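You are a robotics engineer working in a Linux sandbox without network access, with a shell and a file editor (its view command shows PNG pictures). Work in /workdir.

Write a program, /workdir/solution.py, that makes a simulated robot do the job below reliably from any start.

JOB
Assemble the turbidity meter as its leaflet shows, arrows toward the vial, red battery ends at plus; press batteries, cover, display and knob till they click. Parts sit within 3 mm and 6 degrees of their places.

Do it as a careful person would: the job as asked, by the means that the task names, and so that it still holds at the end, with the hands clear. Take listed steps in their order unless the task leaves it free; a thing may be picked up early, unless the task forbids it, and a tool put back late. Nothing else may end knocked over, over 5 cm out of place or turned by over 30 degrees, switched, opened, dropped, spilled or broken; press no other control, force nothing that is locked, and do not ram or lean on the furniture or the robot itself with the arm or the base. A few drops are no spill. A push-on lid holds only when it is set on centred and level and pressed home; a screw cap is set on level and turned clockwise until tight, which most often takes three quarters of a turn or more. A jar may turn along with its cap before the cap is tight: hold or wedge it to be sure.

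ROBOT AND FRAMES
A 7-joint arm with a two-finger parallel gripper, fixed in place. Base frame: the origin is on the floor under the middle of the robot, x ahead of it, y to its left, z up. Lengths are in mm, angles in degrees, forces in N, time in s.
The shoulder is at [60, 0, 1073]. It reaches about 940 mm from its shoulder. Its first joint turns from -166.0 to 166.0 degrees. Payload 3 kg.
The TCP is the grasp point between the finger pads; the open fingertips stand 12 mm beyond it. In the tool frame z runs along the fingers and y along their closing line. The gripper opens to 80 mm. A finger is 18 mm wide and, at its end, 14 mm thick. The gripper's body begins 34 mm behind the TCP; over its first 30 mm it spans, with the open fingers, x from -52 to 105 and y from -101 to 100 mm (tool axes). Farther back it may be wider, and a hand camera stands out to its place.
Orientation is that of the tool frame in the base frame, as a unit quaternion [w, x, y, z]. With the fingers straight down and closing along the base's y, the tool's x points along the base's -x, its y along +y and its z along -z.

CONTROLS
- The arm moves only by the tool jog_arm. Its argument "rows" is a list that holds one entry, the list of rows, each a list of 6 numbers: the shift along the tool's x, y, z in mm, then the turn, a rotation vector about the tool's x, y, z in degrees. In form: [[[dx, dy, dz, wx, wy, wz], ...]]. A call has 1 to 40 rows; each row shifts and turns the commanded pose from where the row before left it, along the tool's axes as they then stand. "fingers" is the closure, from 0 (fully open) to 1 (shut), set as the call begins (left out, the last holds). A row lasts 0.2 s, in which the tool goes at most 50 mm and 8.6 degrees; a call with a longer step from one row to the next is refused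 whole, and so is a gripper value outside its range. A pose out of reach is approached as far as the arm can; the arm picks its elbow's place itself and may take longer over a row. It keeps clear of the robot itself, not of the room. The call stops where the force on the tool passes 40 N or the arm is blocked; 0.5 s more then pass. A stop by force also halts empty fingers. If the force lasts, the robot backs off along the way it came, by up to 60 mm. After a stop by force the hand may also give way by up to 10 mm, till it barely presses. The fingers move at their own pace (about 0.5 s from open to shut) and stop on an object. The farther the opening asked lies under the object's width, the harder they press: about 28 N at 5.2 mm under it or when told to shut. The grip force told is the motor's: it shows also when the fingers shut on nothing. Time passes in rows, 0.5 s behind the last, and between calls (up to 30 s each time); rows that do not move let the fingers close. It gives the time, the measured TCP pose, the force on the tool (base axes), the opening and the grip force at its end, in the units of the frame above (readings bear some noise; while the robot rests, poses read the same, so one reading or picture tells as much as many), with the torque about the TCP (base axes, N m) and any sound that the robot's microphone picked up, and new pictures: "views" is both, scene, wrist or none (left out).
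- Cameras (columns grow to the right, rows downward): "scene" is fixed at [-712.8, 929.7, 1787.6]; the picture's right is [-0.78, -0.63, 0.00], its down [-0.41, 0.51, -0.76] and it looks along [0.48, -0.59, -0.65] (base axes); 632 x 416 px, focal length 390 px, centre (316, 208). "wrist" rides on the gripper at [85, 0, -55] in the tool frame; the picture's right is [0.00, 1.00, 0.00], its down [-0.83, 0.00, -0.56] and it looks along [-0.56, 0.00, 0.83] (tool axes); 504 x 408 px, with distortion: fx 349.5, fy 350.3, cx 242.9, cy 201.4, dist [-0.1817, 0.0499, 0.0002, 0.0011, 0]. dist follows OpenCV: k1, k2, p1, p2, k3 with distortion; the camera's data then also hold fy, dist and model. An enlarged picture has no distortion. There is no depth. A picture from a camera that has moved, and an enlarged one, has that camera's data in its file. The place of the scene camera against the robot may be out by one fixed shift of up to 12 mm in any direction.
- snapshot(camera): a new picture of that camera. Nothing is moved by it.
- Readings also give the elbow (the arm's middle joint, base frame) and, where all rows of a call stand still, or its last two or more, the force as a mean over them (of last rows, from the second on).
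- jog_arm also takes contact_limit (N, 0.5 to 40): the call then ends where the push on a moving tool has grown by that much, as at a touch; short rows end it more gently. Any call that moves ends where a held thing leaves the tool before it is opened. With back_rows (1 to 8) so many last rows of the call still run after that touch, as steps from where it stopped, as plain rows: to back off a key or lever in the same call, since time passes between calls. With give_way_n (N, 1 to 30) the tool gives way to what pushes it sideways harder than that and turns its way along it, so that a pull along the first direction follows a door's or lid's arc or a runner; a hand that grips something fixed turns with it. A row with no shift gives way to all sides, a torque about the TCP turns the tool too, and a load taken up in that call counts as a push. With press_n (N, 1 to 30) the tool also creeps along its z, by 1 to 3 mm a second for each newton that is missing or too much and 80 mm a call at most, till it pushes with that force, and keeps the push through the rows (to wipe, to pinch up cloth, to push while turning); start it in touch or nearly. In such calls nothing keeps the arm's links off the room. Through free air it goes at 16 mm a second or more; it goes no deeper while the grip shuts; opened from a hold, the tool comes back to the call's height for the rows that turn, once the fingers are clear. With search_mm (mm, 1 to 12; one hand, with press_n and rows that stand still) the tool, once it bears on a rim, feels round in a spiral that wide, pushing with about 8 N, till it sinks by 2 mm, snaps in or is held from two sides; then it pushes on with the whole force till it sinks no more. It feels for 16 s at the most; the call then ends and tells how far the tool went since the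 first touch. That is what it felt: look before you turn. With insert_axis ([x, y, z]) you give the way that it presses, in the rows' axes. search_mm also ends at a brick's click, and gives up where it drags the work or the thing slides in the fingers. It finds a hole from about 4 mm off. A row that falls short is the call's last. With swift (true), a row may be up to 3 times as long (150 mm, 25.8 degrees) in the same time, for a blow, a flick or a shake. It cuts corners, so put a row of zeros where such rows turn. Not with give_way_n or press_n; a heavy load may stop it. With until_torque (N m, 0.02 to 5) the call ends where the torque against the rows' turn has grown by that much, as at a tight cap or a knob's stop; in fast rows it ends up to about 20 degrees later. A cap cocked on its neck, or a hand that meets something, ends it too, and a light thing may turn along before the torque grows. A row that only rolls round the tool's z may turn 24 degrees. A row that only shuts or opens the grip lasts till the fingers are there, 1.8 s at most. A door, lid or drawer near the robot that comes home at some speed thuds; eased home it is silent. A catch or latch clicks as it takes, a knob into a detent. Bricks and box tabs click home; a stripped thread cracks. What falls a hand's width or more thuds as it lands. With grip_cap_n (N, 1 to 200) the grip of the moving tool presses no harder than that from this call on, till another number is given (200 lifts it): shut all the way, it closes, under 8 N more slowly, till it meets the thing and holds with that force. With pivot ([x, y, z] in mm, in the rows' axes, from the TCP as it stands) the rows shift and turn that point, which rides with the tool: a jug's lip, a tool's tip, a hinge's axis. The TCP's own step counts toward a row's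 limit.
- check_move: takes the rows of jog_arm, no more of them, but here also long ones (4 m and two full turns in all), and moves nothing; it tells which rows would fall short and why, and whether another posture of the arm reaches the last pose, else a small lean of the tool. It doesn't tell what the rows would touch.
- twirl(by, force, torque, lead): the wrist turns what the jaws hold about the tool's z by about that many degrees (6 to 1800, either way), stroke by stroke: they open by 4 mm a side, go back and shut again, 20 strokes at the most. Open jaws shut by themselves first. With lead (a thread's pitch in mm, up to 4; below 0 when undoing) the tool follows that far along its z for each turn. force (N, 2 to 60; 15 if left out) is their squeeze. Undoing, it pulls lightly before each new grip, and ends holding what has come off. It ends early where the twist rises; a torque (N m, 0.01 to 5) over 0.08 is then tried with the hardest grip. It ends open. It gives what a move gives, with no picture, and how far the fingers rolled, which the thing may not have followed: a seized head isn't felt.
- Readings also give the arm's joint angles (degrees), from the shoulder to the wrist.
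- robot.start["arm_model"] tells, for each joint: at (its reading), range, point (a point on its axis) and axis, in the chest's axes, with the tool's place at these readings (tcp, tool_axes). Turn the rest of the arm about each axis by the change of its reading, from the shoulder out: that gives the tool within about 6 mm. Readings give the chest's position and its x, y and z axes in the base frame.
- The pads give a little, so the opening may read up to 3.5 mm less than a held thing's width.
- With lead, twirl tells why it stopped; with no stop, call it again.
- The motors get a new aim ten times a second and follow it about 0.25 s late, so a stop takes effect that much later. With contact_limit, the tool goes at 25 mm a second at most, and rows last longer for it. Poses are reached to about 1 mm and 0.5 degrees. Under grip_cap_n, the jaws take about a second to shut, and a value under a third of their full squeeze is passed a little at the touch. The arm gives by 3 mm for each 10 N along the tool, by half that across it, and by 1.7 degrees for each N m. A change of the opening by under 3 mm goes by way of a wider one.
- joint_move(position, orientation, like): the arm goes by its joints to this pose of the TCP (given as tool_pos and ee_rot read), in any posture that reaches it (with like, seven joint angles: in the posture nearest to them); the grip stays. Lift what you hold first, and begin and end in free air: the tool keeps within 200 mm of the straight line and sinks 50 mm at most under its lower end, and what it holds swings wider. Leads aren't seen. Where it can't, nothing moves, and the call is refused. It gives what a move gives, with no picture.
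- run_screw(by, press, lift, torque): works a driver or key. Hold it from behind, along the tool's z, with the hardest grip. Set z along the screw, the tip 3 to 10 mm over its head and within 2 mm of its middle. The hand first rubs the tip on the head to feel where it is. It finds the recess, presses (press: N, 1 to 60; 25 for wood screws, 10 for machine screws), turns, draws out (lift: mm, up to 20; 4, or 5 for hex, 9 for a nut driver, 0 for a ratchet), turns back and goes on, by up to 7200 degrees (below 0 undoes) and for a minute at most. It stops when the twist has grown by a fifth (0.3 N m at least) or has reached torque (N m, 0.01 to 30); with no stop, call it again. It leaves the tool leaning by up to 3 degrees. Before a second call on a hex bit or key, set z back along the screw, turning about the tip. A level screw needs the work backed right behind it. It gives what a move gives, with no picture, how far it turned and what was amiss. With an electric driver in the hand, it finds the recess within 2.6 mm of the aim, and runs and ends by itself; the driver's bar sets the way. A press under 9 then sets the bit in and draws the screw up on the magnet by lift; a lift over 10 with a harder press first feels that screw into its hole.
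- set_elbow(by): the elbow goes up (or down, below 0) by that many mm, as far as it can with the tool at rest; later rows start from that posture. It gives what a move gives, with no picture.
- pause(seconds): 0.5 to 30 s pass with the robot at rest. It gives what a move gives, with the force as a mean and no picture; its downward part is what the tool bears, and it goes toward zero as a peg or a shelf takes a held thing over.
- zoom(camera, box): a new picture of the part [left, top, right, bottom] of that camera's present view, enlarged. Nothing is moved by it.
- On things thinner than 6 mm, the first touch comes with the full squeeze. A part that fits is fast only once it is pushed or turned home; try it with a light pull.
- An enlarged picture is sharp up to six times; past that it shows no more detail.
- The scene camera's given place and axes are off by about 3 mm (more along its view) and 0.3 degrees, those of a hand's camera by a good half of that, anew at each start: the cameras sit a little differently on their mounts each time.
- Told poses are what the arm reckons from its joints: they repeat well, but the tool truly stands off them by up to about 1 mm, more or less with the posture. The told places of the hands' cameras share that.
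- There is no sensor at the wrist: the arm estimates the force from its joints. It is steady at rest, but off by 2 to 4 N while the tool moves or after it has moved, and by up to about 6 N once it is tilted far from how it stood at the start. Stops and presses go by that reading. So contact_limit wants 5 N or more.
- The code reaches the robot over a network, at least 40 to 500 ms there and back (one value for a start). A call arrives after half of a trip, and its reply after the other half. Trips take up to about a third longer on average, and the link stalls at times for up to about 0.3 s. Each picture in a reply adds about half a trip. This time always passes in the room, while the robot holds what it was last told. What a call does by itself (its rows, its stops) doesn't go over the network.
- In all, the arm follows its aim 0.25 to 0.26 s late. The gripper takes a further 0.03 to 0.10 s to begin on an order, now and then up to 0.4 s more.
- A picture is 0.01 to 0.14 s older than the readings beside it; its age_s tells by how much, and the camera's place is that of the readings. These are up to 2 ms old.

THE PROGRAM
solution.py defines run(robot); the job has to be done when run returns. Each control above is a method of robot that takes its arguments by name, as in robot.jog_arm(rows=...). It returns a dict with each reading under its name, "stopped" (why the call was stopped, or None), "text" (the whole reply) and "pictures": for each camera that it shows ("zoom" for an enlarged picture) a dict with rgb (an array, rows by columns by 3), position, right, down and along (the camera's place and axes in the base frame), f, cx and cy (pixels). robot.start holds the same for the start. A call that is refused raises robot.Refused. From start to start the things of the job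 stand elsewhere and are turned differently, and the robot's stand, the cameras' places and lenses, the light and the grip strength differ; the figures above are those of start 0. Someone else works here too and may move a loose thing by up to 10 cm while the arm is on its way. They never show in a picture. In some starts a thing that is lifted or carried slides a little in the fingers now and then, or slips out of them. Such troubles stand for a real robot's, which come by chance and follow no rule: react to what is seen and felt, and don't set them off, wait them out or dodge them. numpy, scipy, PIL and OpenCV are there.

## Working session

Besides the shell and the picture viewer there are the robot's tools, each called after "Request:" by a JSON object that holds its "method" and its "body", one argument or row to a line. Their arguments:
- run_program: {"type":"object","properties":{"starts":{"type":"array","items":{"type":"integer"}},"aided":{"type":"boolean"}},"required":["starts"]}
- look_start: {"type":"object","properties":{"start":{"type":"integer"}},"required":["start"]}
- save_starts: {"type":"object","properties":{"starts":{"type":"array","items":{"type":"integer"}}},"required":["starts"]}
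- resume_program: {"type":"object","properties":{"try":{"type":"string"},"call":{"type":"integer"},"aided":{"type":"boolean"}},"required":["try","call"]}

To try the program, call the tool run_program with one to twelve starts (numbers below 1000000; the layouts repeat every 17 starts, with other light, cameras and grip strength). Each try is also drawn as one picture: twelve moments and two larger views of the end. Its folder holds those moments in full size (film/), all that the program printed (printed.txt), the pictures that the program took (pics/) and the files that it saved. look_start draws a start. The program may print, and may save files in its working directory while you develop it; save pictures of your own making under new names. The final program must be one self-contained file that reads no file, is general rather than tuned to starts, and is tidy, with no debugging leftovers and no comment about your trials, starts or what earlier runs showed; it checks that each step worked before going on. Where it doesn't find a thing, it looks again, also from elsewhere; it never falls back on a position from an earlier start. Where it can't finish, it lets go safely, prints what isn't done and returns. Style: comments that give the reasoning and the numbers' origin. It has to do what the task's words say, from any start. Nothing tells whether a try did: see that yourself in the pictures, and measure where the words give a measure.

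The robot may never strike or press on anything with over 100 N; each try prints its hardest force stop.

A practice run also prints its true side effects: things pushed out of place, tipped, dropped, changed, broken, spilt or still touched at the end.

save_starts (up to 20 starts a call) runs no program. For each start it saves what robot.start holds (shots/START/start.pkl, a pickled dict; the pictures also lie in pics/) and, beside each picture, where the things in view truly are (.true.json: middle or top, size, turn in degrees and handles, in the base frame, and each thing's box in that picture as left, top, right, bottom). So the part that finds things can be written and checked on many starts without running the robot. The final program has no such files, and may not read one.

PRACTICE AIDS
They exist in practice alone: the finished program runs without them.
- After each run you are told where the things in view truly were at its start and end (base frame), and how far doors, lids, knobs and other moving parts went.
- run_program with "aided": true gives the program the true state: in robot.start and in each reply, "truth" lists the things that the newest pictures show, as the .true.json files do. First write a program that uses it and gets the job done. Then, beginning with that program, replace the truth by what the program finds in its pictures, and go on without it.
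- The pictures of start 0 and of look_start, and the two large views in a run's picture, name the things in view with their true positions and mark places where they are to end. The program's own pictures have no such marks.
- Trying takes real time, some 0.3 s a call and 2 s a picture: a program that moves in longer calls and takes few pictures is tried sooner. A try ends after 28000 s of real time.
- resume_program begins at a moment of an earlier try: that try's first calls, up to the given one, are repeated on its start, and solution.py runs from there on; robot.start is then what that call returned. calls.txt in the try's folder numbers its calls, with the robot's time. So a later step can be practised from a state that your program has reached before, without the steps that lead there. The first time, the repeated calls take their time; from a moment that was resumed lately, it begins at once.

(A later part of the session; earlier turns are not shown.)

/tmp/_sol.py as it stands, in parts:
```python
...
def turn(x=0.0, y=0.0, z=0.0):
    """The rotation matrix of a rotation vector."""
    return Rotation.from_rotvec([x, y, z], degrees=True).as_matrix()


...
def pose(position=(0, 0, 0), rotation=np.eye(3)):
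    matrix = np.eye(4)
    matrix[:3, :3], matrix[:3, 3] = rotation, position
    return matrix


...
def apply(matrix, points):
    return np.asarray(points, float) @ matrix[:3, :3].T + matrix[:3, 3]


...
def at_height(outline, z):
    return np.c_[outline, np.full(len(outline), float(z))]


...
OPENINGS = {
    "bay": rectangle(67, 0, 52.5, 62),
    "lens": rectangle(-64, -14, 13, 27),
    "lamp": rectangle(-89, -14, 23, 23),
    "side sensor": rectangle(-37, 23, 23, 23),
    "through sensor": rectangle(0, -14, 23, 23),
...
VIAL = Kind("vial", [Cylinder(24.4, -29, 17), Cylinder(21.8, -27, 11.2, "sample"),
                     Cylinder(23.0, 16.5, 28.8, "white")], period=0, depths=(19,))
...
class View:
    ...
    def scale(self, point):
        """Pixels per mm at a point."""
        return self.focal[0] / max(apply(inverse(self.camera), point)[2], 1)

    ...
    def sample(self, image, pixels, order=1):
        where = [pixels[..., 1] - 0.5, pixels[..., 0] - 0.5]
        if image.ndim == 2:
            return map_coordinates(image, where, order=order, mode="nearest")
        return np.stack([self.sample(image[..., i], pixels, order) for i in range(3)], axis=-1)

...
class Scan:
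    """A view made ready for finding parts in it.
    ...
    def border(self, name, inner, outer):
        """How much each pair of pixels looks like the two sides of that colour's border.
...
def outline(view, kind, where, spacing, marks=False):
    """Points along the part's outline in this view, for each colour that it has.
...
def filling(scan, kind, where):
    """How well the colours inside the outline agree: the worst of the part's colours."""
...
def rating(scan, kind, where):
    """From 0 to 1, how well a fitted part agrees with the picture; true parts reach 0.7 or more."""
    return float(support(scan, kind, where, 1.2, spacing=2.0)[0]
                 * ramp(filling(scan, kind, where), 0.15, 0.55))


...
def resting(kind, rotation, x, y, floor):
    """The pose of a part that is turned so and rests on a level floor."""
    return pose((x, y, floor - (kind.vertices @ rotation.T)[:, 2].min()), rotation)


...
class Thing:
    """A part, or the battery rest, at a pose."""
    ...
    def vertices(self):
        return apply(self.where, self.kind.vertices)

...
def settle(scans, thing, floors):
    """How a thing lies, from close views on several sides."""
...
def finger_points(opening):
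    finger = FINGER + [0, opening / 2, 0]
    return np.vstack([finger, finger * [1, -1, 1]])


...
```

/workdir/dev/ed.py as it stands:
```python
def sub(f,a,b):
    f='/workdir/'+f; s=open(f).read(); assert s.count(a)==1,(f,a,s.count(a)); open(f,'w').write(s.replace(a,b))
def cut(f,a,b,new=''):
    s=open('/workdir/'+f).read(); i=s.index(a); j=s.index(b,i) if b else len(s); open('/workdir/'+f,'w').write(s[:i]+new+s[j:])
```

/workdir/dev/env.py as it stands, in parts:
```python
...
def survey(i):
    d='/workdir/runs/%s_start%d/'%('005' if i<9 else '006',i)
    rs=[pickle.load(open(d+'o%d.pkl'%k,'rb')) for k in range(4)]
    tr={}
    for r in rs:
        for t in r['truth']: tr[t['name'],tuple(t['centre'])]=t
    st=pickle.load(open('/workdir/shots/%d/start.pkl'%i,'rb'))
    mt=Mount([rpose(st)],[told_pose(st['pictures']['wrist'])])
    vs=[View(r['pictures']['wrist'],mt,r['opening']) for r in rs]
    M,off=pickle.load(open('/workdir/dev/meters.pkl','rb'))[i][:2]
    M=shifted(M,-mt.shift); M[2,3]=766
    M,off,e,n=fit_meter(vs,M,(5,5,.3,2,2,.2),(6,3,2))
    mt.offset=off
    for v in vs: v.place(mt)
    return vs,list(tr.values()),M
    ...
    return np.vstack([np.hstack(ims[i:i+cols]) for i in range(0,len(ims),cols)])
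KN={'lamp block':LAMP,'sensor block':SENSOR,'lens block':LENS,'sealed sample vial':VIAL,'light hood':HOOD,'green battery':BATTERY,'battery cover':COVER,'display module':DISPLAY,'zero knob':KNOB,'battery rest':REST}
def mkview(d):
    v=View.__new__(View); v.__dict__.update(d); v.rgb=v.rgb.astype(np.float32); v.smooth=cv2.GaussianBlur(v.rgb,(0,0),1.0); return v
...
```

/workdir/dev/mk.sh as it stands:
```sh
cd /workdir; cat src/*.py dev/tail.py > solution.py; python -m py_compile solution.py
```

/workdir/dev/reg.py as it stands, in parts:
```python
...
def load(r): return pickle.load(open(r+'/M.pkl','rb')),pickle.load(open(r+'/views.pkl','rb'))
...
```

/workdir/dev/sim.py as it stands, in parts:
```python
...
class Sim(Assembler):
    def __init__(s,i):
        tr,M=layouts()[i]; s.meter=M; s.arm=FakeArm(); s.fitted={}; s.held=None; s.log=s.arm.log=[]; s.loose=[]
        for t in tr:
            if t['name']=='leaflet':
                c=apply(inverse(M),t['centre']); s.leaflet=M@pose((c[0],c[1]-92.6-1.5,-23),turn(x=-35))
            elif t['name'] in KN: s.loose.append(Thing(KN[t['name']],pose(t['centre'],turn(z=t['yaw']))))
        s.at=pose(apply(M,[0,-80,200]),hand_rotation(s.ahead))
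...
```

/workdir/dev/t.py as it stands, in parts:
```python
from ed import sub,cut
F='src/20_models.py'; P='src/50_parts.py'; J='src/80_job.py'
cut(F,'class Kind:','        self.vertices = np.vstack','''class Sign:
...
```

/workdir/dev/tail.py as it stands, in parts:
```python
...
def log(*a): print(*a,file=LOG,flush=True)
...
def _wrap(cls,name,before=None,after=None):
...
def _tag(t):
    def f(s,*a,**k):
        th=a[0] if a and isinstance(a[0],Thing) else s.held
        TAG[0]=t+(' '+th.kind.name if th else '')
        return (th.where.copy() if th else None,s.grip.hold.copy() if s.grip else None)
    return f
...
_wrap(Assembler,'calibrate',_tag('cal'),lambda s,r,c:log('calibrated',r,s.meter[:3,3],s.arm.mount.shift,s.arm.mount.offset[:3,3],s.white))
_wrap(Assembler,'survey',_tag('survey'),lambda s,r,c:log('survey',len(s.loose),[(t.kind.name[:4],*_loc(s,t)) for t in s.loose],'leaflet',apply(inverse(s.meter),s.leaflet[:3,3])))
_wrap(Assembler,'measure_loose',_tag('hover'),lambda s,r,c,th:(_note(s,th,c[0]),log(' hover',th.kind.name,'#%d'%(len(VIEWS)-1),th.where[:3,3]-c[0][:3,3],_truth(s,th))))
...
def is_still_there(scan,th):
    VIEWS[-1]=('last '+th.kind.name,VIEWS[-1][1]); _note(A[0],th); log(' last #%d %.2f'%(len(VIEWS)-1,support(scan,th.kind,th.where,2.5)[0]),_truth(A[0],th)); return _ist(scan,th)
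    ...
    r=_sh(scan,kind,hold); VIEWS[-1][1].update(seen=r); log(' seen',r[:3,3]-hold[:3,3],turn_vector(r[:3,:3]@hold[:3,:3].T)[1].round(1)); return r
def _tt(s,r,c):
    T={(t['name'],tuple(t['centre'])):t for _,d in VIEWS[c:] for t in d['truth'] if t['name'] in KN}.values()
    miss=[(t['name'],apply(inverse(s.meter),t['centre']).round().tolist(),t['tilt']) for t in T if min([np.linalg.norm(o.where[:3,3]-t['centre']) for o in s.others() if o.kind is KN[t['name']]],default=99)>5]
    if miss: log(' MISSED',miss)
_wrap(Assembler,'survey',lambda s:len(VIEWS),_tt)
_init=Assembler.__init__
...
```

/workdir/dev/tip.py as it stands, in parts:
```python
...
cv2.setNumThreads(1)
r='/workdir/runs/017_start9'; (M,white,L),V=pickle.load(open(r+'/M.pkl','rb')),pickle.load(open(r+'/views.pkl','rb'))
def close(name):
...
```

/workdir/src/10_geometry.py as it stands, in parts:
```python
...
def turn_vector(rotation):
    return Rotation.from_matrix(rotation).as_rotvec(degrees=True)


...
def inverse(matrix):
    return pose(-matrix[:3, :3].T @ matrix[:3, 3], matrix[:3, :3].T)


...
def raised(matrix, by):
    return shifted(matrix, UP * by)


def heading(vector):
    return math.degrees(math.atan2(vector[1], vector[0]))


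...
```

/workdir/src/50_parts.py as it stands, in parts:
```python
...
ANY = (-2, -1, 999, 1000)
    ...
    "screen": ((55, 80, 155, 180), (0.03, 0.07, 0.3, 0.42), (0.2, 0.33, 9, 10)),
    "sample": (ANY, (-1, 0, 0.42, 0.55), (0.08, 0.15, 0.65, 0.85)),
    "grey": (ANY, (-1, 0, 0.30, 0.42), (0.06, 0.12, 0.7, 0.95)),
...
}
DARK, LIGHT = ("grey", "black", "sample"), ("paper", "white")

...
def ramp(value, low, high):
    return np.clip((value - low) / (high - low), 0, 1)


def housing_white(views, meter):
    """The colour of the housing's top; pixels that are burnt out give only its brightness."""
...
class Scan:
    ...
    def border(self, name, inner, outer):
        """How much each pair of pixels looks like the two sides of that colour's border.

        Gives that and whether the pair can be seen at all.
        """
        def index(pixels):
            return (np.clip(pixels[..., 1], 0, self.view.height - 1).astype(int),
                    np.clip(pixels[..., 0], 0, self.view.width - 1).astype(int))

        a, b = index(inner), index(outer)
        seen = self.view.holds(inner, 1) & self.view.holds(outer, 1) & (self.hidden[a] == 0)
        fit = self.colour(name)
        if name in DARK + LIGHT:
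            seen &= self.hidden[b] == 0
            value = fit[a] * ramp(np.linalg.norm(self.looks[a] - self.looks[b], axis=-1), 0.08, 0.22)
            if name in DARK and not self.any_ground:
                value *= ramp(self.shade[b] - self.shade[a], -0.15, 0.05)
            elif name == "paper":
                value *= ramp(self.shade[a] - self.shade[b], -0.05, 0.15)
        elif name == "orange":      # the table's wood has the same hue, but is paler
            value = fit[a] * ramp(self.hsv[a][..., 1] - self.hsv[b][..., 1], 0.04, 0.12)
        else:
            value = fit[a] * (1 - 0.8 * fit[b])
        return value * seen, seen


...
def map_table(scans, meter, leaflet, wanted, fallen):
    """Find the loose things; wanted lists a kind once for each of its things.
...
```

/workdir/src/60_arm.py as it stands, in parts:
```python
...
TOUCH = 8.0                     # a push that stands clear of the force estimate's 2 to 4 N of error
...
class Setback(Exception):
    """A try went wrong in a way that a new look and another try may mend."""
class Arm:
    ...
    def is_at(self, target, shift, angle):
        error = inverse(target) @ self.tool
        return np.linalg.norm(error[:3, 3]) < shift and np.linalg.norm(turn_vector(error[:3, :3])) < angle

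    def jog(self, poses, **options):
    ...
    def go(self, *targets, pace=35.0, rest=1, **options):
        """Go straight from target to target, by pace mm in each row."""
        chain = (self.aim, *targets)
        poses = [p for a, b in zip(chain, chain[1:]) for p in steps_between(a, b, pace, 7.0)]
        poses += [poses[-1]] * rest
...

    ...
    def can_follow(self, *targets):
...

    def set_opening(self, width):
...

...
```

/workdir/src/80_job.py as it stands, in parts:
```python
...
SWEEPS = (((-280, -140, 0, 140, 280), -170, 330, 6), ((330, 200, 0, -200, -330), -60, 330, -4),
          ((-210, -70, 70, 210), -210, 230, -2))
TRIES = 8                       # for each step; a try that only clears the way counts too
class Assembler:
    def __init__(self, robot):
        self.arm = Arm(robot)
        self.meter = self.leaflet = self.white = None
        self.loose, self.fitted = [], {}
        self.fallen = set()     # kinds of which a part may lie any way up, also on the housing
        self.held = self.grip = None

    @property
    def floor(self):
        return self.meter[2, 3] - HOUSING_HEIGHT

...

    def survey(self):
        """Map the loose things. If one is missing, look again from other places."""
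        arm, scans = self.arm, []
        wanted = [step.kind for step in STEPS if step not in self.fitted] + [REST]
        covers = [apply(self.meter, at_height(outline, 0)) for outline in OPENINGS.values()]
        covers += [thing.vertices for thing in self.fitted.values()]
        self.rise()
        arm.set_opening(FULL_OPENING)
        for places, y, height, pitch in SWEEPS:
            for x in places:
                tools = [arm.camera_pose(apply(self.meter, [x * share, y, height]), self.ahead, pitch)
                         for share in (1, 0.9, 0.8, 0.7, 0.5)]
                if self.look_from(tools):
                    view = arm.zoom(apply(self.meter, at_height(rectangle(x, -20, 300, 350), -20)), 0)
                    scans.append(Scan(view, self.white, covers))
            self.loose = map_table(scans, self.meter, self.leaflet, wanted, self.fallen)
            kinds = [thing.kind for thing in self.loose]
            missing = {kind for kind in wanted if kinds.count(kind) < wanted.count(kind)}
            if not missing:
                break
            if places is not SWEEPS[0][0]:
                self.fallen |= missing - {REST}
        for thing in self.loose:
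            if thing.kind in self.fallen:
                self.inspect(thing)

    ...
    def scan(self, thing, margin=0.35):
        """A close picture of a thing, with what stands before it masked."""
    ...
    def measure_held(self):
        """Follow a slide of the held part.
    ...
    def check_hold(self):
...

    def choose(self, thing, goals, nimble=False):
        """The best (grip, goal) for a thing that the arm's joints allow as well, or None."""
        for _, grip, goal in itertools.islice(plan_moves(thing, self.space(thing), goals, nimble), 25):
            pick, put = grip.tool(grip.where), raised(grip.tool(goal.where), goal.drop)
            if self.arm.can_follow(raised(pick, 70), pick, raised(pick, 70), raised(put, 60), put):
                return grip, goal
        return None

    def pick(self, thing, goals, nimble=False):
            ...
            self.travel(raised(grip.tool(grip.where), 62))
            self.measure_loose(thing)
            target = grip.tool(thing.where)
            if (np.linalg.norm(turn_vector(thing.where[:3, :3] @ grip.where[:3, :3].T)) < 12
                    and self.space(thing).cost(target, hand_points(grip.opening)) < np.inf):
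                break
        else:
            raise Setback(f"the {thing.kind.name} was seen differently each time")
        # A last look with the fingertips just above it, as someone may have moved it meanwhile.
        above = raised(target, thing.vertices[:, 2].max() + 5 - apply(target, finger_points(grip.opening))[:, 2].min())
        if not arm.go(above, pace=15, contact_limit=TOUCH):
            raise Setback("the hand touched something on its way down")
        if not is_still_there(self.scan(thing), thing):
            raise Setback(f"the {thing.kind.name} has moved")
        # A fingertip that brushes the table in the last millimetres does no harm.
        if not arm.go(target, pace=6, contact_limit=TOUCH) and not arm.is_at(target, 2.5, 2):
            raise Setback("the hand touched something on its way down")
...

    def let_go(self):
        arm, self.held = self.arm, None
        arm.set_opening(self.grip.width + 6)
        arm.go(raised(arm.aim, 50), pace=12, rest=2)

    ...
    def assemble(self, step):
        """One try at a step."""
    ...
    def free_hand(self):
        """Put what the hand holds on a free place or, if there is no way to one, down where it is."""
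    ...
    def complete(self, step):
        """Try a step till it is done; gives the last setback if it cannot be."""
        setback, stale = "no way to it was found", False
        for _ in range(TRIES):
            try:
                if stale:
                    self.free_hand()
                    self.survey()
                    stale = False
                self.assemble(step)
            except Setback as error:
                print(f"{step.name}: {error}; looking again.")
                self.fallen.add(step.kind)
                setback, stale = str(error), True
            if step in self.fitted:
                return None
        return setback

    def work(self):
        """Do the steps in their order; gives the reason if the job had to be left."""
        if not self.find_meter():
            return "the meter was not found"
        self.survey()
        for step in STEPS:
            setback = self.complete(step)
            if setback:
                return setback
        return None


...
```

View /workdir/dev/v.png

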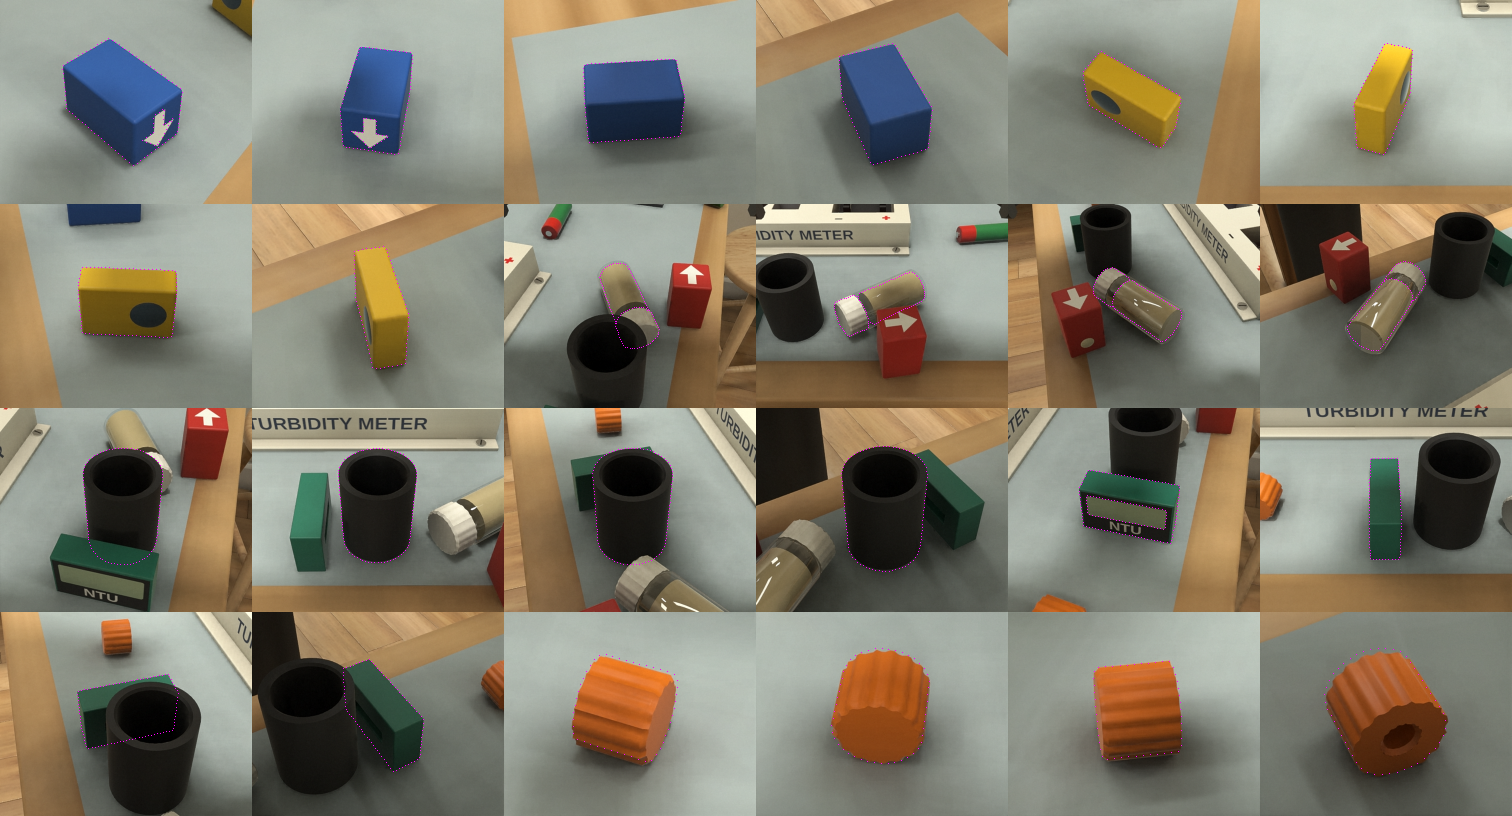

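```bash
cd /workdir/dev && export OMP_NUM_THREADS=1 OPENBLAS_NUM_THREADS=1 PYTHONUNBUFFERED=1 && cat > vi.py <<'E'
from env import *
def rep(d,white,w):
    for ag in (False,True):
        s=Scan(mkview(d),white,(),ag); o=[]
        for colour,_,px,n in outline(s.view,VIAL,w,2):
            g=max(1.2*s.view.scale(w[:3,3]),1.8); v,seen=s.border(colour,px-g*n,px+g*n)
            hsv=s.view.sample(s.hsv,px-g*n,0); out=s.view.sample(s.hsv,px+g*n,0)
            o.append('%s %.2f'%(colour,v.sum()/max(seen.sum(),1))+('' if ag else ' in %s out %s'%(np.median(hsv,0),np.median(out,0))))
        print('  any' if ag else 'R %.2f fill %.2f'%(rating(s,VIAL,w),filling(s,VIAL,w)),*o)
r='/workdir/runs/017_start9'; (M,white,L),V=pickle.load(open(r+'/M.pkl','rb')),pickle.load(open(r+'/views.pkl','rb'))
ds=[d for t,d in V if t.startswith('look sealed')]; t=ds[0]['target']
w=settle([Scan(mkview(d),white) for d in ds],Thing(VIAL,resting(VIAL,turn(),t['centre'][0]+5,t['centre'][1]-4,740)),[740])
for d in ds: rep(d,white,w)
for r in ('015_start1','014_start2','014_start4','014_start5'):
    r='/workdir/runs/'+r; (M,white,L),V=pickle.load(open(r+'/M.pkl','rb')),pickle.load(open(r+'/views.pkl','rb'))
    for t,d in V:
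        if t.startswith('hover vial') and 'where' in d: print(r); rep(d,white,d['where'])
E
python vi.py
```

```text
R 0.39 fill 0.49 white 0.55 in [225.     0.02   0.48] out [160.35   0.13   0.3 ] sample 0.37 in [46.92  0.14  0.65] out [212.79   0.2    0.88]
  any white 0.55 sample 0.61
R 0.58 fill 0.66 white 0.97 in [228.17   0.08   0.64] out [211.92   0.18   0.65] sample 0.28 in [46.29  0.17  0.64] out [212.26   0.2    0.91]
  any white 0.97 sample 0.34
R 0.65 fill 0.82 sample 0.56 in [41.05  0.18  0.49] out [211.34   0.07   0.44] white 0.86 in [215.08   0.04   0.54] out [51.98  0.11  0.25]
  any sample 0.92 white 0.86
R 0.57 fill 0.82 sample 0.40 in [41.98  0.15  0.56] out [208.11   0.05   0.48] white 0.95 in [142.74   0.01   0.64] out [197.89   0.17   0.51]
  any sample 0.91 white 0.95
/workdir/runs/015_start1
R 0.93 fill 1.00 white 1.00 in [227.71   0.03   0.87] out [212.41   0.2    0.91] sample 0.84 in [42.47  0.12  0.53] out [213.55   0.11   0.59]
  any white 1.00 sample 0.91
/workdir/runs/014_start2
R 0.82 fill 1.00 white 1.00 in [214.75   0.01   0.66] out [205.96   0.15   0.46] sample 0.58 in [52.7   0.13  0.42] out [208.01   0.12   0.44]
  any white 1.00 sample 0.96
/workdir/runs/014_start2
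R 0.76 fill 1.00 white 1.00 in [215.43   0.01   0.68] out [206.67   0.16   0.49] sample 0.45 in [52.81  0.09  0.46] out [208.43   0.12   0.45]
  any white 1.00 sample 0.95
/workdir/runs/014_start2
R 0.77 fill 1.00 white 1.00 in [214.92   0.01   0.66] out [206.99   0.16   0.48] sample 0.48 in [51.66  0.09  0.45] out [208.67   0.12   0.42]
  any white 1.00 sample 0.93
/workdir/runs/014_start4
R 0.86 fill 0.95 white 0.86 in [30.51  0.02  0.49] out [65.59  0.1   0.29] sample 0.87 in [42.99  0.18  0.28] out [209.69   0.1    0.32]
  any white 0.86 sample 0.99
/workdir/runs/014_start4
R 0.81 fill 1.00 white 1.00 in [201.9    0.02   0.53] out [203.01   0.13   0.36] sample 0.56 in [44.23  0.16  0.34] out [209.11   0.08   0.33]
  any white 1.00 sample 0.96
/workdir/runs/014_start4
R 0.80 fill 1.00 white 1.00 in [201.92   0.02   0.5 ] out [202.2    0.13   0.35] sample 0.54 in [48.37  0.15  0.34] out [208.59   0.08   0.33]
  any white 1.00 sample 0.96
/workdir/runs/014_start5
R 0.82 fill 1.00 white 0.99 in [203.07   0.02   0.59] out [42.42  0.13  0.34] sample 0.58 in [44.98  0.12  0.4 ] out [208.99   0.08   0.38]
  any white 0.99 sample 0.82
/workdir/runs/014_start5
R 0.77 fill 1.00 white 1.00 in [216.25   0.02   0.64] out [206.42   0.15   0.42] sample 0.45 in [52.79  0.08  0.44] out [208.99   0.11   0.42]
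  any white 1.00 sample 0.97
/workdir/runs/014_start5
R 0.77 fill 1.00 white 1.00 in [217.18   0.02   0.62] out [206.32   0.16   0.41] sample 0.46 in [54.47  0.07  0.42] out [208.18   0.1    0.4 ]
  any white 1.00 sample 0.97
```

```bash
cd /workdir/dev && export OMP_NUM_THREADS=1 OPENBLAS_NUM_THREADS=1 PYTHONUNBUFFERED=1 && cat ed.py && python - <<'E'
from ed import *
f='/workdir/src/50_parts.py'
sub(f,'''"sample": (ANY, (-1, 0, 0.42, 0.55), (0.08, 0.15, 0.65, 0.85)),''','''"sample": ((10, 28, 75, 110), (0.0, 0.04, 0.28, 0.40), (0.08, 0.15, 0.8, 1.0)),''')
sub(f,'''DARK, LIGHT = ("grey", "black", "sample"), ("paper", "white")''','''DARK, LIGHT = ("grey", "black"), ("paper", "white", "sample")''')
E
python vi.py | grep ^R; cat > vs.py <<'E'
from env import *
from multiprocessing import Pool
cv2.setNumThreads(1)
def one(i):
    if isinstance(i,int):
        vs,tr,M=survey(i); white=housing_white(vs,M); L=M@pose((0,80,-23),turn(x=-35))
    else:
        (M,white,L),V=pickle.load(open(i+'/M.pkl','rb')),pickle.load(open(i+'/views.pkl','rb')); i0=[t for t,d in V].index('survey')
        vs=[mkview(d) for t,d in V[i0:i0+5]]; tr=[t for _,d in V[i0:i0+5] for t in d['truth']]
    covers=[apply(M,at_height(o,0)) for o in OPENINGS.values()]
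    map_table([Scan(v,white,covers) for v in vs],M,L,[VIAL],{VIAL})
    c=[t['centre'] for t in tr if t['name']=='sealed sample vial'][0]
    a=[(s,np.linalg.norm(t.where[:3,3]-c),t.upright) for s,t in map_table.all]
    return str(i)[-11:],'true %.2f'%max([s for s,e,u in a if e<5 and u],default=0),'false up %.2f lying %.2f'%tuple(max([s for s,e,u in a if (e>5 or not u) and u==q],default=0) for q in (True,False))
with Pool(2) as P:
    for r in P.imap(one,[*range(17),*sorted(glob.glob('/workdir/runs/01[456]*'))]): print(*r)
E
python vs.py
```

```text
def sub(f,a,b):
    f='/workdir/'+f; s=open(f).read(); assert s.count(a)==1,(f,a,s.count(a)); open(f,'w').write(s.replace(a,b))
def cut(f,a,b,new=''):
    s=open('/workdir/'+f).read(); i=s.index(a); j=s.index(b,i) if b else len(s); open('/workdir/'+f,'w').write(s[:i]+new+s[j:])
R 0.39 fill 0.49 white 0.55 in [225.     0.02   0.48] out [160.35   0.13   0.3 ] sample 0.37 in [46.92  0.14  0.65] out [212.79   0.2    0.88]
R 0.58 fill 0.66 white 0.97 in [228.17   0.08   0.64] out [211.92   0.18   0.65] sample 0.28 in [46.29  0.17  0.64] out [212.26   0.2    0.91]
R 0.65 fill 0.82 sample 0.56 in [41.05  0.18  0.49] out [211.34   0.07   0.44] white 0.86 in [215.08   0.04   0.54] out [51.98  0.11  0.25]
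R 0.57 fill 0.82 sample 0.40 in [41.98  0.15  0.56] out [208.11   0.05   0.48] white 0.95 in [142.74   0.01   0.64] out [197.89   0.17   0.51]
R 0.93 fill 1.00 white 1.00 in [227.71   0.03   0.87] out [212.41   0.2    0.91] sample 0.84 in [42.47  0.12  0.53] out [213.55   0.11   0.59]
R 0.82 fill 1.00 white 1.00 in [214.75   0.01   0.66] out [205.96   0.15   0.46] sample 0.58 in [52.7   0.13  0.42] out [208.01   0.12   0.44]
R 0.76 fill 1.00 white 1.00 in [215.43   0.01   0.68] out [206.67   0.16   0.49] sample 0.45 in [52.81  0.09  0.46] out [208.43   0.12   0.45]
R 0.77 fill 1.00 white 1.00 in [214.92   0.01   0.66] out [206.99   0.16   0.48] sample 0.48 in [51.66  0.09  0.45] out [208.67   0.12   0.42]
R 0.86 fill 0.95 white 0.86 in [30.51  0.02  0.49] out [65.59  0.1   0.29] sample 0.87 in [42.99  0.18  0.28] out [209.69   0.1    0.32]
R 0.81 fill 1.00 white 1.00 in [201.9    0.02   0.53] out [203.01   0.13   0.36] sample 0.56 in [44.23  0.16  0.34] out [209.11   0.08   0.33]
R 0.80 fill 1.00 white 1.00 in [201.92   0.02   0.5 ] out [202.2    0.13   0.35] sample 0.54 in [48.37  0.15  0.34] out [208.59   0.08   0.33]
R 0.82 fill 1.00 white 0.99 in [203.07   0.02   0.59] out [42.42  0.13  0.34] sample 0.58 in [44.98  0.12  0.4 ] out [208.99   0.08   0.38]
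R 0.77 fill 1.00 white 1.00 in [216.25   0.02   0.64] out [206.42   0.15   0.42] sample 0.45 in [52.79  0.08  0.44] out [208.99   0.11   0.42]
R 0.77 fill 1.00 white 1.00 in [217.18   0.02   0.62] out [206.32   0.16   0.41] sample 0.46 in [54.47  0.07  0.42] out [208.18   0.1    0.4 ]
0 true 0.95 false up 0.60 lying 0.72
1 true 0.81 false up 0.60 lying 0.66
2 true 0.95 false up 0.57 lying 0.54
3 true 0.92 false up 0.63 lying 0.71
4 true 0.97 false up 0.62 lying 0.59
5 true 0.97 false up 0.49 lying 0.65
6 true 0.97 false up 0.56 lying 0.72
7 true 0.00 false up 0.92 lying 0.49
8 true 0.95 false up 0.66 lying 0.71
9 true 0.93 false up 0.57 lying 0.70
10 true 0.87 false up 0.59 lying 0.58
11 true 0.97 false up 0.58 lying 0.51
12 true 0.93 false up 0.65 lying 0.69
13 true 0.96 false up 0.52 lying 0.66
14 true 0.97 false up 0.55 lying 0.60
15 true 0.91 false up 0.57 lying 0.67
16 true 0.93 false up 0.53 lying 0.61
/014_start2 true 0.92 false up 0.41 lying 0.53
/014_start3 true 0.93 false up 0.51 lying 0.55
/014_start4 true 0.92 false up 0.35 lying 0.35
/014_start5 true 0.96 false up 0.32 lying 0.50
/014_start6 true 0.76 false up 0.29 lying 0.44
/014_start7 true 0.92 false up 0.38 lying 0.41
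/015_start1 true 0.83 false up 0.36 lying 0.16
015_start16 true 0.91 false up 0.36 lying 0.38
/015_start3 true 0.93 false up 0.50 lying 0.54
/015_start7 true 0.84 false up 0.40 lying 0.44
/016_start8 true 0.92 false up 0.46 lying 0.53
/016_start9 true 0.91 false up 0.49 lying 0.42Traceback (most recent call last):
  File "<stdin>", line 3, in <module>
  File "/workdir/dev/ed.py", line 2, in sub
    f='/workdir/'+f; s=open(f).read(); assert s.count(a)==1,(f,a,s.count(a)); open(f,'w').write(s.replace(a,b))
                       ~~~~^^^
FileNotFoundError: [Errno 2] No such file or directory: '/workdir//workdir/src/50_parts.py'
```

```bash
cd /workdir/dev && export OMP_NUM_THREADS=1 OPENBLAS_NUM_THREADS=1 PYTHONUNBUFFERED=1 && python - <<'E'
from ed import *
f='src/50_parts.py'
sub(f,'''"sample": (ANY, (-1, 0, 0.42, 0.55), (0.08, 0.15, 0.65, 0.85)),''','''"sample": ((10, 28, 75, 110), (0.0, 0.04, 0.28, 0.40), (0.08, 0.15, 0.8, 1.0)),''')
sub(f,'''DARK, LIGHT = ("grey", "black", "sample"), ("paper", "white")''','''DARK, LIGHT = ("grey", "black"), ("paper", "white", "sample")''')
E
python vi.py | grep ^R | cut -c1-16 | tr '\n' ' '; python vs.py
```

```text
R 0.53 fill 0.47 R 0.67 fill 0.68 R 0.82 fill 0.82 R 0.91 fill 0.92 R 0.92 fill 0.94 R 0.89 fill 0.92 R 0.92 fill 0.96 R 0.92 fill 0.97 R 0.85 fill 0.95 R 0.95 fill 0.94 R 0.92 fill 0.92 R 0.83 fill 0.86 R 0.88 fill 0.89 R 0.88 fill 0.90 0 true 0.93 false up 0.16 lying 0.57
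1 true 0.88 false up 0.45 lying 0.41
2 true 0.87 false up 0.24 lying 0.45
3 true 0.86 false up 0.27 lying 0.52
4 true 0.79 false up 0.37 lying 0.31
5 true 0.86 false up 0.28 lying 0.47
6 true 0.90 false up 0.00 lying 0.50
7 true 0.00 false up 0.87 lying 0.34
8 true 0.93 false up 0.29 lying 0.52
9 true 0.91 false up 0.34 lying 0.45
10 true 0.86 false up 0.57 lying 0.32
11 true 0.83 false up 0.30 lying 0.33
12 true 0.71 false up 0.45 lying 0.42
13 true 0.89 false up 0.41 lying 0.47
14 true 0.81 false up 0.32 lying 0.42
15 true 0.95 false up 0.46 lying 0.35
16 true 0.88 false up 0.37 lying 0.66
/014_start2 true 0.81 false up 0.15 lying 0.33
/014_start3 true 0.75 false up 0.38 lying 0.39
/014_start4 true 0.79 false up 0.14 lying 0.35
/014_start5 true 0.73 false up 0.28 lying 0.29
/014_start6 true 0.32 false up 0.17 lying 0.00
/014_start7 true 0.68 false up 0.00 lying 0.00
/015_start1 true 0.79 false up 0.00 lying 0.11
015_start16 true 0.71 false up 0.00 lying 0.07
/015_start3 true 0.68 false up 0.34 lying 0.00
/015_start7 true 0.69 false up 0.00 lying 0.00
/016_start8 true 0.84 false up 0.29 lying 0.37
/016_start9 true 0.79 false up 0.15 lying 0.00
```

```bash
cd /workdir/dev && export OMP_NUM_THREADS=1 OPENBLAS_NUM_THREADS=1 PYTHONUNBUFFERED=1 && python - <<'E'
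from ed import *
f='src/50_parts.py'
sub(f,'''"sample": ((10, 28, 75, 110), (0.0, 0.04, 0.28, 0.40), (0.08, 0.15, 0.8, 1.0)),''','''"sample": (ANY, (-1, 0, 0.30, 0.42), (0.08, 0.15, 0.75, 0.95)),''')
sub(f,'''DARK, LIGHT = ("grey", "black"), ("paper", "white", "sample")''','''DARK, LIGHT = ("grey", "black", "sample"), ("paper", "white")''')
sub(f,'''                value *= ramp(self.shade[b] - self.shade[a], -0.15, 0.05)
''','''                # Where the light falls on the sample, it still is yellower than the blue-grey mat.
                yellower = (self.looks[a] - self.looks[b]) @ [1, 0, -1] * (name == "sample")
                value *= np.maximum(ramp(self.shade[b] - self.shade[a], -0.15, 0.05), ramp(yellower, 0.2, 0.5))
''')
E
python vi.py | grep ^R | cut -c1-16 | tr '\n' ' '; python vs.py
```

```text
R 0.50 fill 0.48 R 0.66 fill 0.76 R 0.81 fill 0.82 R 0.83 fill 0.94 R 0.94 fill 1.00 R 0.92 fill 1.00 R 0.90 fill 1.00 R 0.91 fill 1.00 R 0.90 fill 0.95 R 0.94 fill 1.00 R 0.93 fill 1.00 R 0.86 fill 1.00 R 0.87 fill 1.00 R 0.86 fill 1.00 0 true 0.97 false up 0.60 lying 0.75
1 true 0.87 false up 0.61 lying 0.69
2 true 0.95 false up 0.58 lying 0.57
3 true 0.93 false up 0.65 lying 0.72
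4 true 0.98 false up 0.64 lying 0.60
5 true 0.97 false up 0.49 lying 0.67
6 true 0.97 false up 0.57 lying 0.72
7 true 0.00 false up 0.94 lying 0.63
8 true 0.94 false up 0.63 lying 0.72
9 true 0.95 false up 0.57 lying 0.70
10 true 0.90 false up 0.59 lying 0.60
11 true 0.97 false up 0.58 lying 0.56
12 true 0.94 false up 0.67 lying 0.68
13 true 0.97 false up 0.52 lying 0.67
14 true 0.97 false up 0.59 lying 0.64
15 true 0.96 false up 0.57 lying 0.75
16 true 0.97 false up 0.55 lying 0.69
/014_start2 true 0.93 false up 0.44 lying 0.63
/014_start3 true 0.94 false up 0.51 lying 0.57
/014_start4 true 0.94 false up 0.42 lying 0.35
/014_start5 true 0.97 false up 0.35 lying 0.52
/014_start6 true 0.81 false up 0.30 lying 0.43
/014_start7 true 0.93 false up 0.40 lying 0.52
/015_start1 true 0.88 false up 0.38 lying 0.34
015_start16 true 0.93 false up 0.37 lying 0.38
/015_start3 true 0.95 false up 0.52 lying 0.58
/015_start7 true 0.91 false up 0.38 lying 0.39
/016_start8 true 0.94 false up 0.46 lying 0.61
/016_start9 true 0.96 false up 0.44 lying 0.44
```

```bash
cd /workdir/dev && python - <<'E'
from ed import *
f='src/80_job.py'
sub(f,'''        self.held = self.grip = None

    @property''','''        self.held = self.grip = None
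        self.handled = set()    # the kinds that the hand has gone down to in this try
        self.spurned = []       # tool poses at which a grip went wrong

    @property''')
sub(f,'''    def survey(self):
        """Map the loose things. If one is missing, look again from other places."""''','''    def survey(self, least=1):
        """Map the loose things from at least so many sweeps; while one is missing, from more."""''')
sub(f,'''        for places, y, height, pitch in SWEEPS:
''','''        for number, (places, y, height, pitch) in enumerate(SWEEPS, 1):
''')
sub(f,'''                    scans.append(Scan(view, self.white, covers))
            self.loose''','''                    scans.append(Scan(view, self.white, covers))
            if number < least:
                continue
            self.loose''')
sub(f,'''            if places is not SWEEPS[0][0]:
''','''            if number > 1:
''')
sub(f,'''            if self.arm.can_follow(raised(pick, 70), pick, raised(pick, 70), raised(put, 60), put):
''','''            if (not any(is_near(pick, tool, 3, 8) for tool in self.spurned)
                    and self.arm.can_follow(raised(pick, 70), pick, raised(pick, 70), raised(put, 60), put)):
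''')
cut(f,'''        # A last look with the fingertips''','''    def let_go(self):''','''        self.take(thing, grip, target)
        return goal

    def take(self, thing, grip, target):
        """Go down to a thing and grip it."""
        arm = self.arm
        self.handled.add(thing.kind)
        self.spurned.append(target)
        # A last look with the fingertips just above it, as someone may have moved it meanwhile.
        tips = apply(target, finger_points(grip.opening))[:, 2].min()
        if not arm.go(raised(target, thing.vertices[:, 2].max() + 5 - tips), pace=15, contact_limit=TOUCH):
            raise Setback("the hand touched something on its way down")
        if not is_still_there(self.scan(thing), thing):
            raise Setback(f"the {thing.kind.name} has moved")
        # A fingertip that brushes the table in the last millimetres does no harm.
        if not arm.go(target, pace=6, contact_limit=TOUCH) and not arm.is_at(target, 2.5, 2):
            raise Setback("the hand touched something on its way down")
        arm.set_opening(0)
        if arm.opening > grip.width + 2.5:
            arm.set_opening(grip.opening)
            raise Setback(f"the {thing.kind.name} lies askew in the fingers")
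        # The pads centre the part and square it up; along them it stays where it was.
        along = apply(inverse(arm.tool), thing.where[:3, 3]) * [1, 0, 1] + grip.hold[:3, 3] * [0, 1, 0]
        grip.hold = pose(along, grip.hold[:3, :3])
        self.held, self.grip = thing, grip
        self.check_hold()
        self.spurned.pop()
        self.measure_held()

''')
cut(f,'''        setback, stale = "no way to it was found", False''','''    def work(self):''','''        setback, setbacks, stale = "no way to it was found", 0, False
        for _ in range(TRIES):
            try:
                if stale:
                    self.free_hand()
                    self.survey(min(setbacks, 2))
                self.handled, stale = set(), False
                self.assemble(step)
            except Setback as error:
                print(f"{step.name}: {error}; looking again.")
                # After the first setback, a part that only seemed to stand upright is suspected too.
                self.fallen |= self.handled | ({step.kind} if setbacks else set())
                setback, setbacks, stale = str(error), setbacks + 1, True
            if step in self.fitted:
                return None
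        return setback

''')
f='src/60_arm.py'
sub(f,'''        error = inverse(target) @ self.tool
        return np.linalg.norm(error[:3, 3]) < shift and np.linalg.norm(turn_vector(error[:3, :3])) < angle
''','''        return is_near(self.tool, target, shift, angle)
''')
f='src/10_geometry.py'
sub(f,'''def heading(vector):''','''def is_near(a, b, shift, angle):
    gap = inverse(a) @ b
    return np.linalg.norm(gap[:3, 3]) < shift and np.linalg.norm(turn_vector(gap[:3, :3])) < angle


def heading(vector):''')
f='dev/tail.py'
sub(f,"_wrap(Assembler,'survey',_tag('survey'),lambda s,r,c:log(","_wrap(Assembler,'survey',_tag('survey'),lambda s,r,c,*a:log(")
sub(f,"def _tt(s,r,c):","def _tt(s,r,c,*a):")
sub(f,"_wrap(Assembler,'survey',lambda s:len(VIEWS),_tt)","_wrap(Assembler,'survey',lambda s,*a:len(VIEWS),_tt)")
sub('dev/sim.py',"s.held=None; s.log=","s.held=None; s.spurned=[]; s.log=")
E
cd /workdir; sh dev/mk.sh; cd dev; OMP_NUM_THREADS=1 python sim.py
```

```text
0 12 2s disp[-249   43] lean 12>12 roll 0 off -2 d0
1 12 3s sens[-128   16] lean 24>24 roll 0 off 9 d0
2 12 4s disp[-209    6] lean 11>11 roll -11 off 0 d0 lamp[121 -28] lean 0>0 roll 0 off 0 d0
3 12 11s sens[-126  -63] lean 0>0 roll 0 off 0 d0 knob[-116   10] lean 11>11 roll -11 off 4 d0
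4 12 3s cove[223  16] lean 24>24 roll 0 off -5 d0 lens[-298   39] lean 12>12 roll 0 off -4 d0
5 12 3s batt[241  30] lean 24>24 roll 0 off 4 d0 disp[-278   67] lean 24>24 roll 0 off -4 d0
6 12 6s disp[179 -44] lean 0>0 roll 0 off 0 d0 knob[125   8] lean 16>16 roll 11 off -3 d0 sens[-286  -22] lean 12>12 roll 0 off -4 d0
7 12 7s hood[271 126] lean 24>24 roll 0 off 7 d0 knob[216 147] lean 55>55 roll 0 off -10 d0
8 12 1s
9 12 2s
10 12 2s batt[245  51] lean 24>24 roll 0 off -4 d0
11 12 3s disp[-202  -48] lean 0>0 roll 0 off 0 d0 lens[-283   80] lean 24>24 roll 0 off 8 d0
12 12 2s
13 12 2s lamp[-252   66] lean 12>12 roll 0 off 4 d0
14 12 3s disp[-245 -105] lean 0>0 roll 0 off 0 d0 lens[-276   87] lean 36>36 roll 0 off -8 d0
15 12 2s
16 12 8s batt[210 -99] lean 24>24 roll 0 off -8 d0 disp[-216  -40] lean 0>0 roll 0 off 0 d0 knob[130  32] lean 26>26 roll -11 off -9 d0 sens[-257  135] lean 55>55 roll 0 off -15 d0
```

Request:
{"method": "run_program", "body": {
  "starts": [3,7,16,6],
  "aided": true
}}

```text
start 3: the program ran to its end; ended at 475 s after 293 calls; force stops 0; side effects: none; picture: runs/018_start3/film.png
truly, at the start (base frame, mm): lamp block middle [696.0, 328.0, 758.0], turned 37.0 degrees; sensor block middle [706.0, 137.0, 758.0], turned -125.0 degrees; sensor block middle [628.0, 280.0, 758.0], turned -16.0 degrees; lens block middle [666.0, -53.0, 758.0], turned -102.0 degrees; sealed sample vial middle [810.0, -122.0, 769.0], turned -125.0 degrees; light hood middle [648.0, 94.0, 762.0], turned -2.0 degrees; green battery middle [665.0, -281.0, 747.0], turned 0.0 degrees; green battery middle [633.0, -312.0, 747.0], turned -3.0 degrees; battery cover middle [711.0, -164.0, 747.0], turned -3.0 degrees; display module middle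 [646.0, 169.0, 747.0], turned -28.0 degrees; battery rest middle [684.0, -235.0, 743.0], turned -90.0 degrees
truly, at the end (base frame, mm): lamp block middle [755.0, 100.0, 766.0], turned -90.0 degrees; sensor block middle [792.0, 48.0, 766.0], turned -179.0 degrees; sensor block middle [755.0, 11.0, 766.0], turned 90.0 degrees; lens block middle [755.0, 75.0, 766.0], turned -90.0 degrees; light hood middle [756.0, 48.0, 788.0], turned 0.0 degrees; battery cover middle [769.0, -56.0, 773.0], turned -90.0 degrees; display module middle [797.0, 90.0, 773.0], turned -90.0 degrees; zero knob middle [796.0, 2.0, 774.0], turned 121.0 degrees; leaflet middle [941.0, -4.0, 873.0], turned -90.0 degrees; battery rest middle [684.0, -235.0, 743.0], turned -90.0 degrees
The meter is assembled.

start 7: the program ran to its end; ended at 814 s after 419 calls; force stops 0; side effects: none; picture: runs/018_start7/film.png
truly, at the start (base frame, mm): lamp block middle [342.0, 582.0, 758.0], turned 175.0 degrees; sensor block middle [247.0, 571.0, 758.0], turned 155.0 degrees; sensor block middle [253.0, 693.0, 758.0], turned -161.0 degrees; lens block middle [328.0, 486.0, 758.0], turned -124.0 degrees; sealed sample vial middle [587.0, 390.0, 769.0], turned -163.0 degrees; light hood middle [786.0, 415.0, 762.0], turned -89.0 degrees; green battery middle [629.0, 233.0, 747.0], turned 3.0 degrees; green battery middle [540.0, 271.0, 747.0], turned -157.0 degrees; battery cover middle [497.0, 370.0, 747.0], turned 64.0 degrees; display module middle [404.0, 463.0, 747.0], turned 8.0 degrees; zero knob middle [762.0, 468.0, 748.0], turned -155.0 degrees; leaflet middle [595.0, 665.0, 873.0], turned -46.0 degrees; battery rest middle [617.0, 312.0, 743.0], turned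 -55.0 degrees
truly, at the end (base frame, mm): lamp block middle [427.0, 569.0, 766.0], turned -45.0 degrees; sensor block middle [491.0, 559.0, 766.0], turned -135.0 degrees; sensor block middle [490.0, 506.0, 766.0], turned 135.0 degrees; lens block middle [446.0, 551.0, 766.0], turned -45.0 degrees; light hood middle [464.0, 533.0, 788.0], turned -88.0 degrees; battery cover middle [548.0, 469.0, 773.0], turned 135.0 degrees; display module middle [465.0, 592.0, 773.0], turned -45.0 degrees; zero knob middle [526.0, 529.0, 774.0], turned -158.0 degrees; leaflet middle [595.0, 665.0, 873.0], turned -46.0 degrees; battery rest middle [617.0, 312.0, 743.0], turned -55.0 degrees
front battery: the battery is not in the fingers; looking again.
The meter is assembled.

start 16: the program ran to its end; ended at 528 s after 331 calls; force stops 0; side effects: none; picture: runs/018_start16/film.png
truly, at the start (base frame, mm): lamp block middle [259.0, 656.0, 758.0], turned -155.0 degrees; sensor block middle [346.0, 723.0, 758.0], turned 111.0 degrees; sensor block middle [312.0, 549.0, 758.0], turned -45.0 degrees; lens block middle [292.0, 487.0, 758.0], turned 128.0 degrees; sealed sample vial middle [597.0, 323.0, 769.0], turned -46.0 degrees; light hood middle [388.0, 287.0, 762.0], turned 160.0 degrees; green battery middle [663.0, 230.0, 747.0], turned -170.0 degrees; battery cover middle [493.0, 302.0, 747.0], turned 146.0 degrees; display module middle [251.0, 570.0, 747.0], turned -32.0 degrees; zero knob middle [547.0, 377.0, 748.0], turned 167.0 degrees
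truly, at the end (base frame, mm): lamp block middle [358.0, 499.0, 766.0], turned -45.0 degrees; sensor block middle [420.0, 435.0, 766.0], turned 135.0 degrees; sensor block middle [420.0, 488.0, 766.0], turned -135.0 degrees; lens block middle [374.0, 481.0, 766.0], turned 135.0 degrees; light hood middle [394.0, 462.0, 788.0], turned 159.0 degrees; battery cover middle [477.0, 398.0, 773.0], turned 134.0 degrees; display module middle [394.0, 521.0, 773.0], turned -45.0 degrees; zero knob middle [455.0, 458.0, 774.0], turned -167.0 degrees; leaflet middle [555.0, 569.0, 873.0], turned -45.0 degrees; battery rest middle [544.0, 211.0, 743.0], turned -45.0 degrees
The meter is assembled.

start 6: the program ran to its end; ended at 589 s after 321 calls; force stops 1, the hardest at 40 N; side effects: none; picture: runs/018_start6/film.png
truly, at the start (base frame, mm): lamp block middle [694.0, 239.0, 758.0], turned -2.0 degrees; sensor block middle [624.0, 139.0, 758.0], turned -105.0 degrees; sensor block middle [748.0, 398.0, 758.0], turned 105.0 degrees; lens block middle [753.0, 262.0, 758.0], turned 39.0 degrees; sealed sample vial middle [786.0, -92.0, 769.0], turned 164.0 degrees; light hood middle [818.0, -169.0, 762.0], turned -40.0 degrees; green battery middle [707.0, -204.0, 747.0], turned -18.0 degrees; green battery middle [631.0, -204.0, 747.0], turned -177.0 degrees; battery cover middle [646.0, 7.0, 747.0], turned -95.0 degrees; display module middle [726.0, -68.0, 747.0], turned 174.0 degrees; zero knob middle [778.0, -13.0, 748.0], turned 23.0 degrees
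truly, at the end (base frame, mm): lamp block middle [755.0, 199.0, 766.0], turned -90.0 degrees; sensor block middle [792.0, 148.0, 766.0], turned 180.0 degrees; sensor block middle [756.0, 111.0, 766.0], turned 90.0 degrees; lens block middle [755.0, 175.0, 766.0], turned 90.0 degrees; light hood middle [755.0, 149.0, 788.0], turned -40.0 degrees; battery cover middle [769.0, 44.0, 773.0], turned -90.0 degrees; display module middle [797.0, 190.0, 773.0], turned -90.0 degrees; zero knob middle [796.0, 102.0, 774.0], turned 26.0 degrees; leaflet middle [928.0, 183.0, 873.0], turned -90.0 degrees
The meter is assembled.
```

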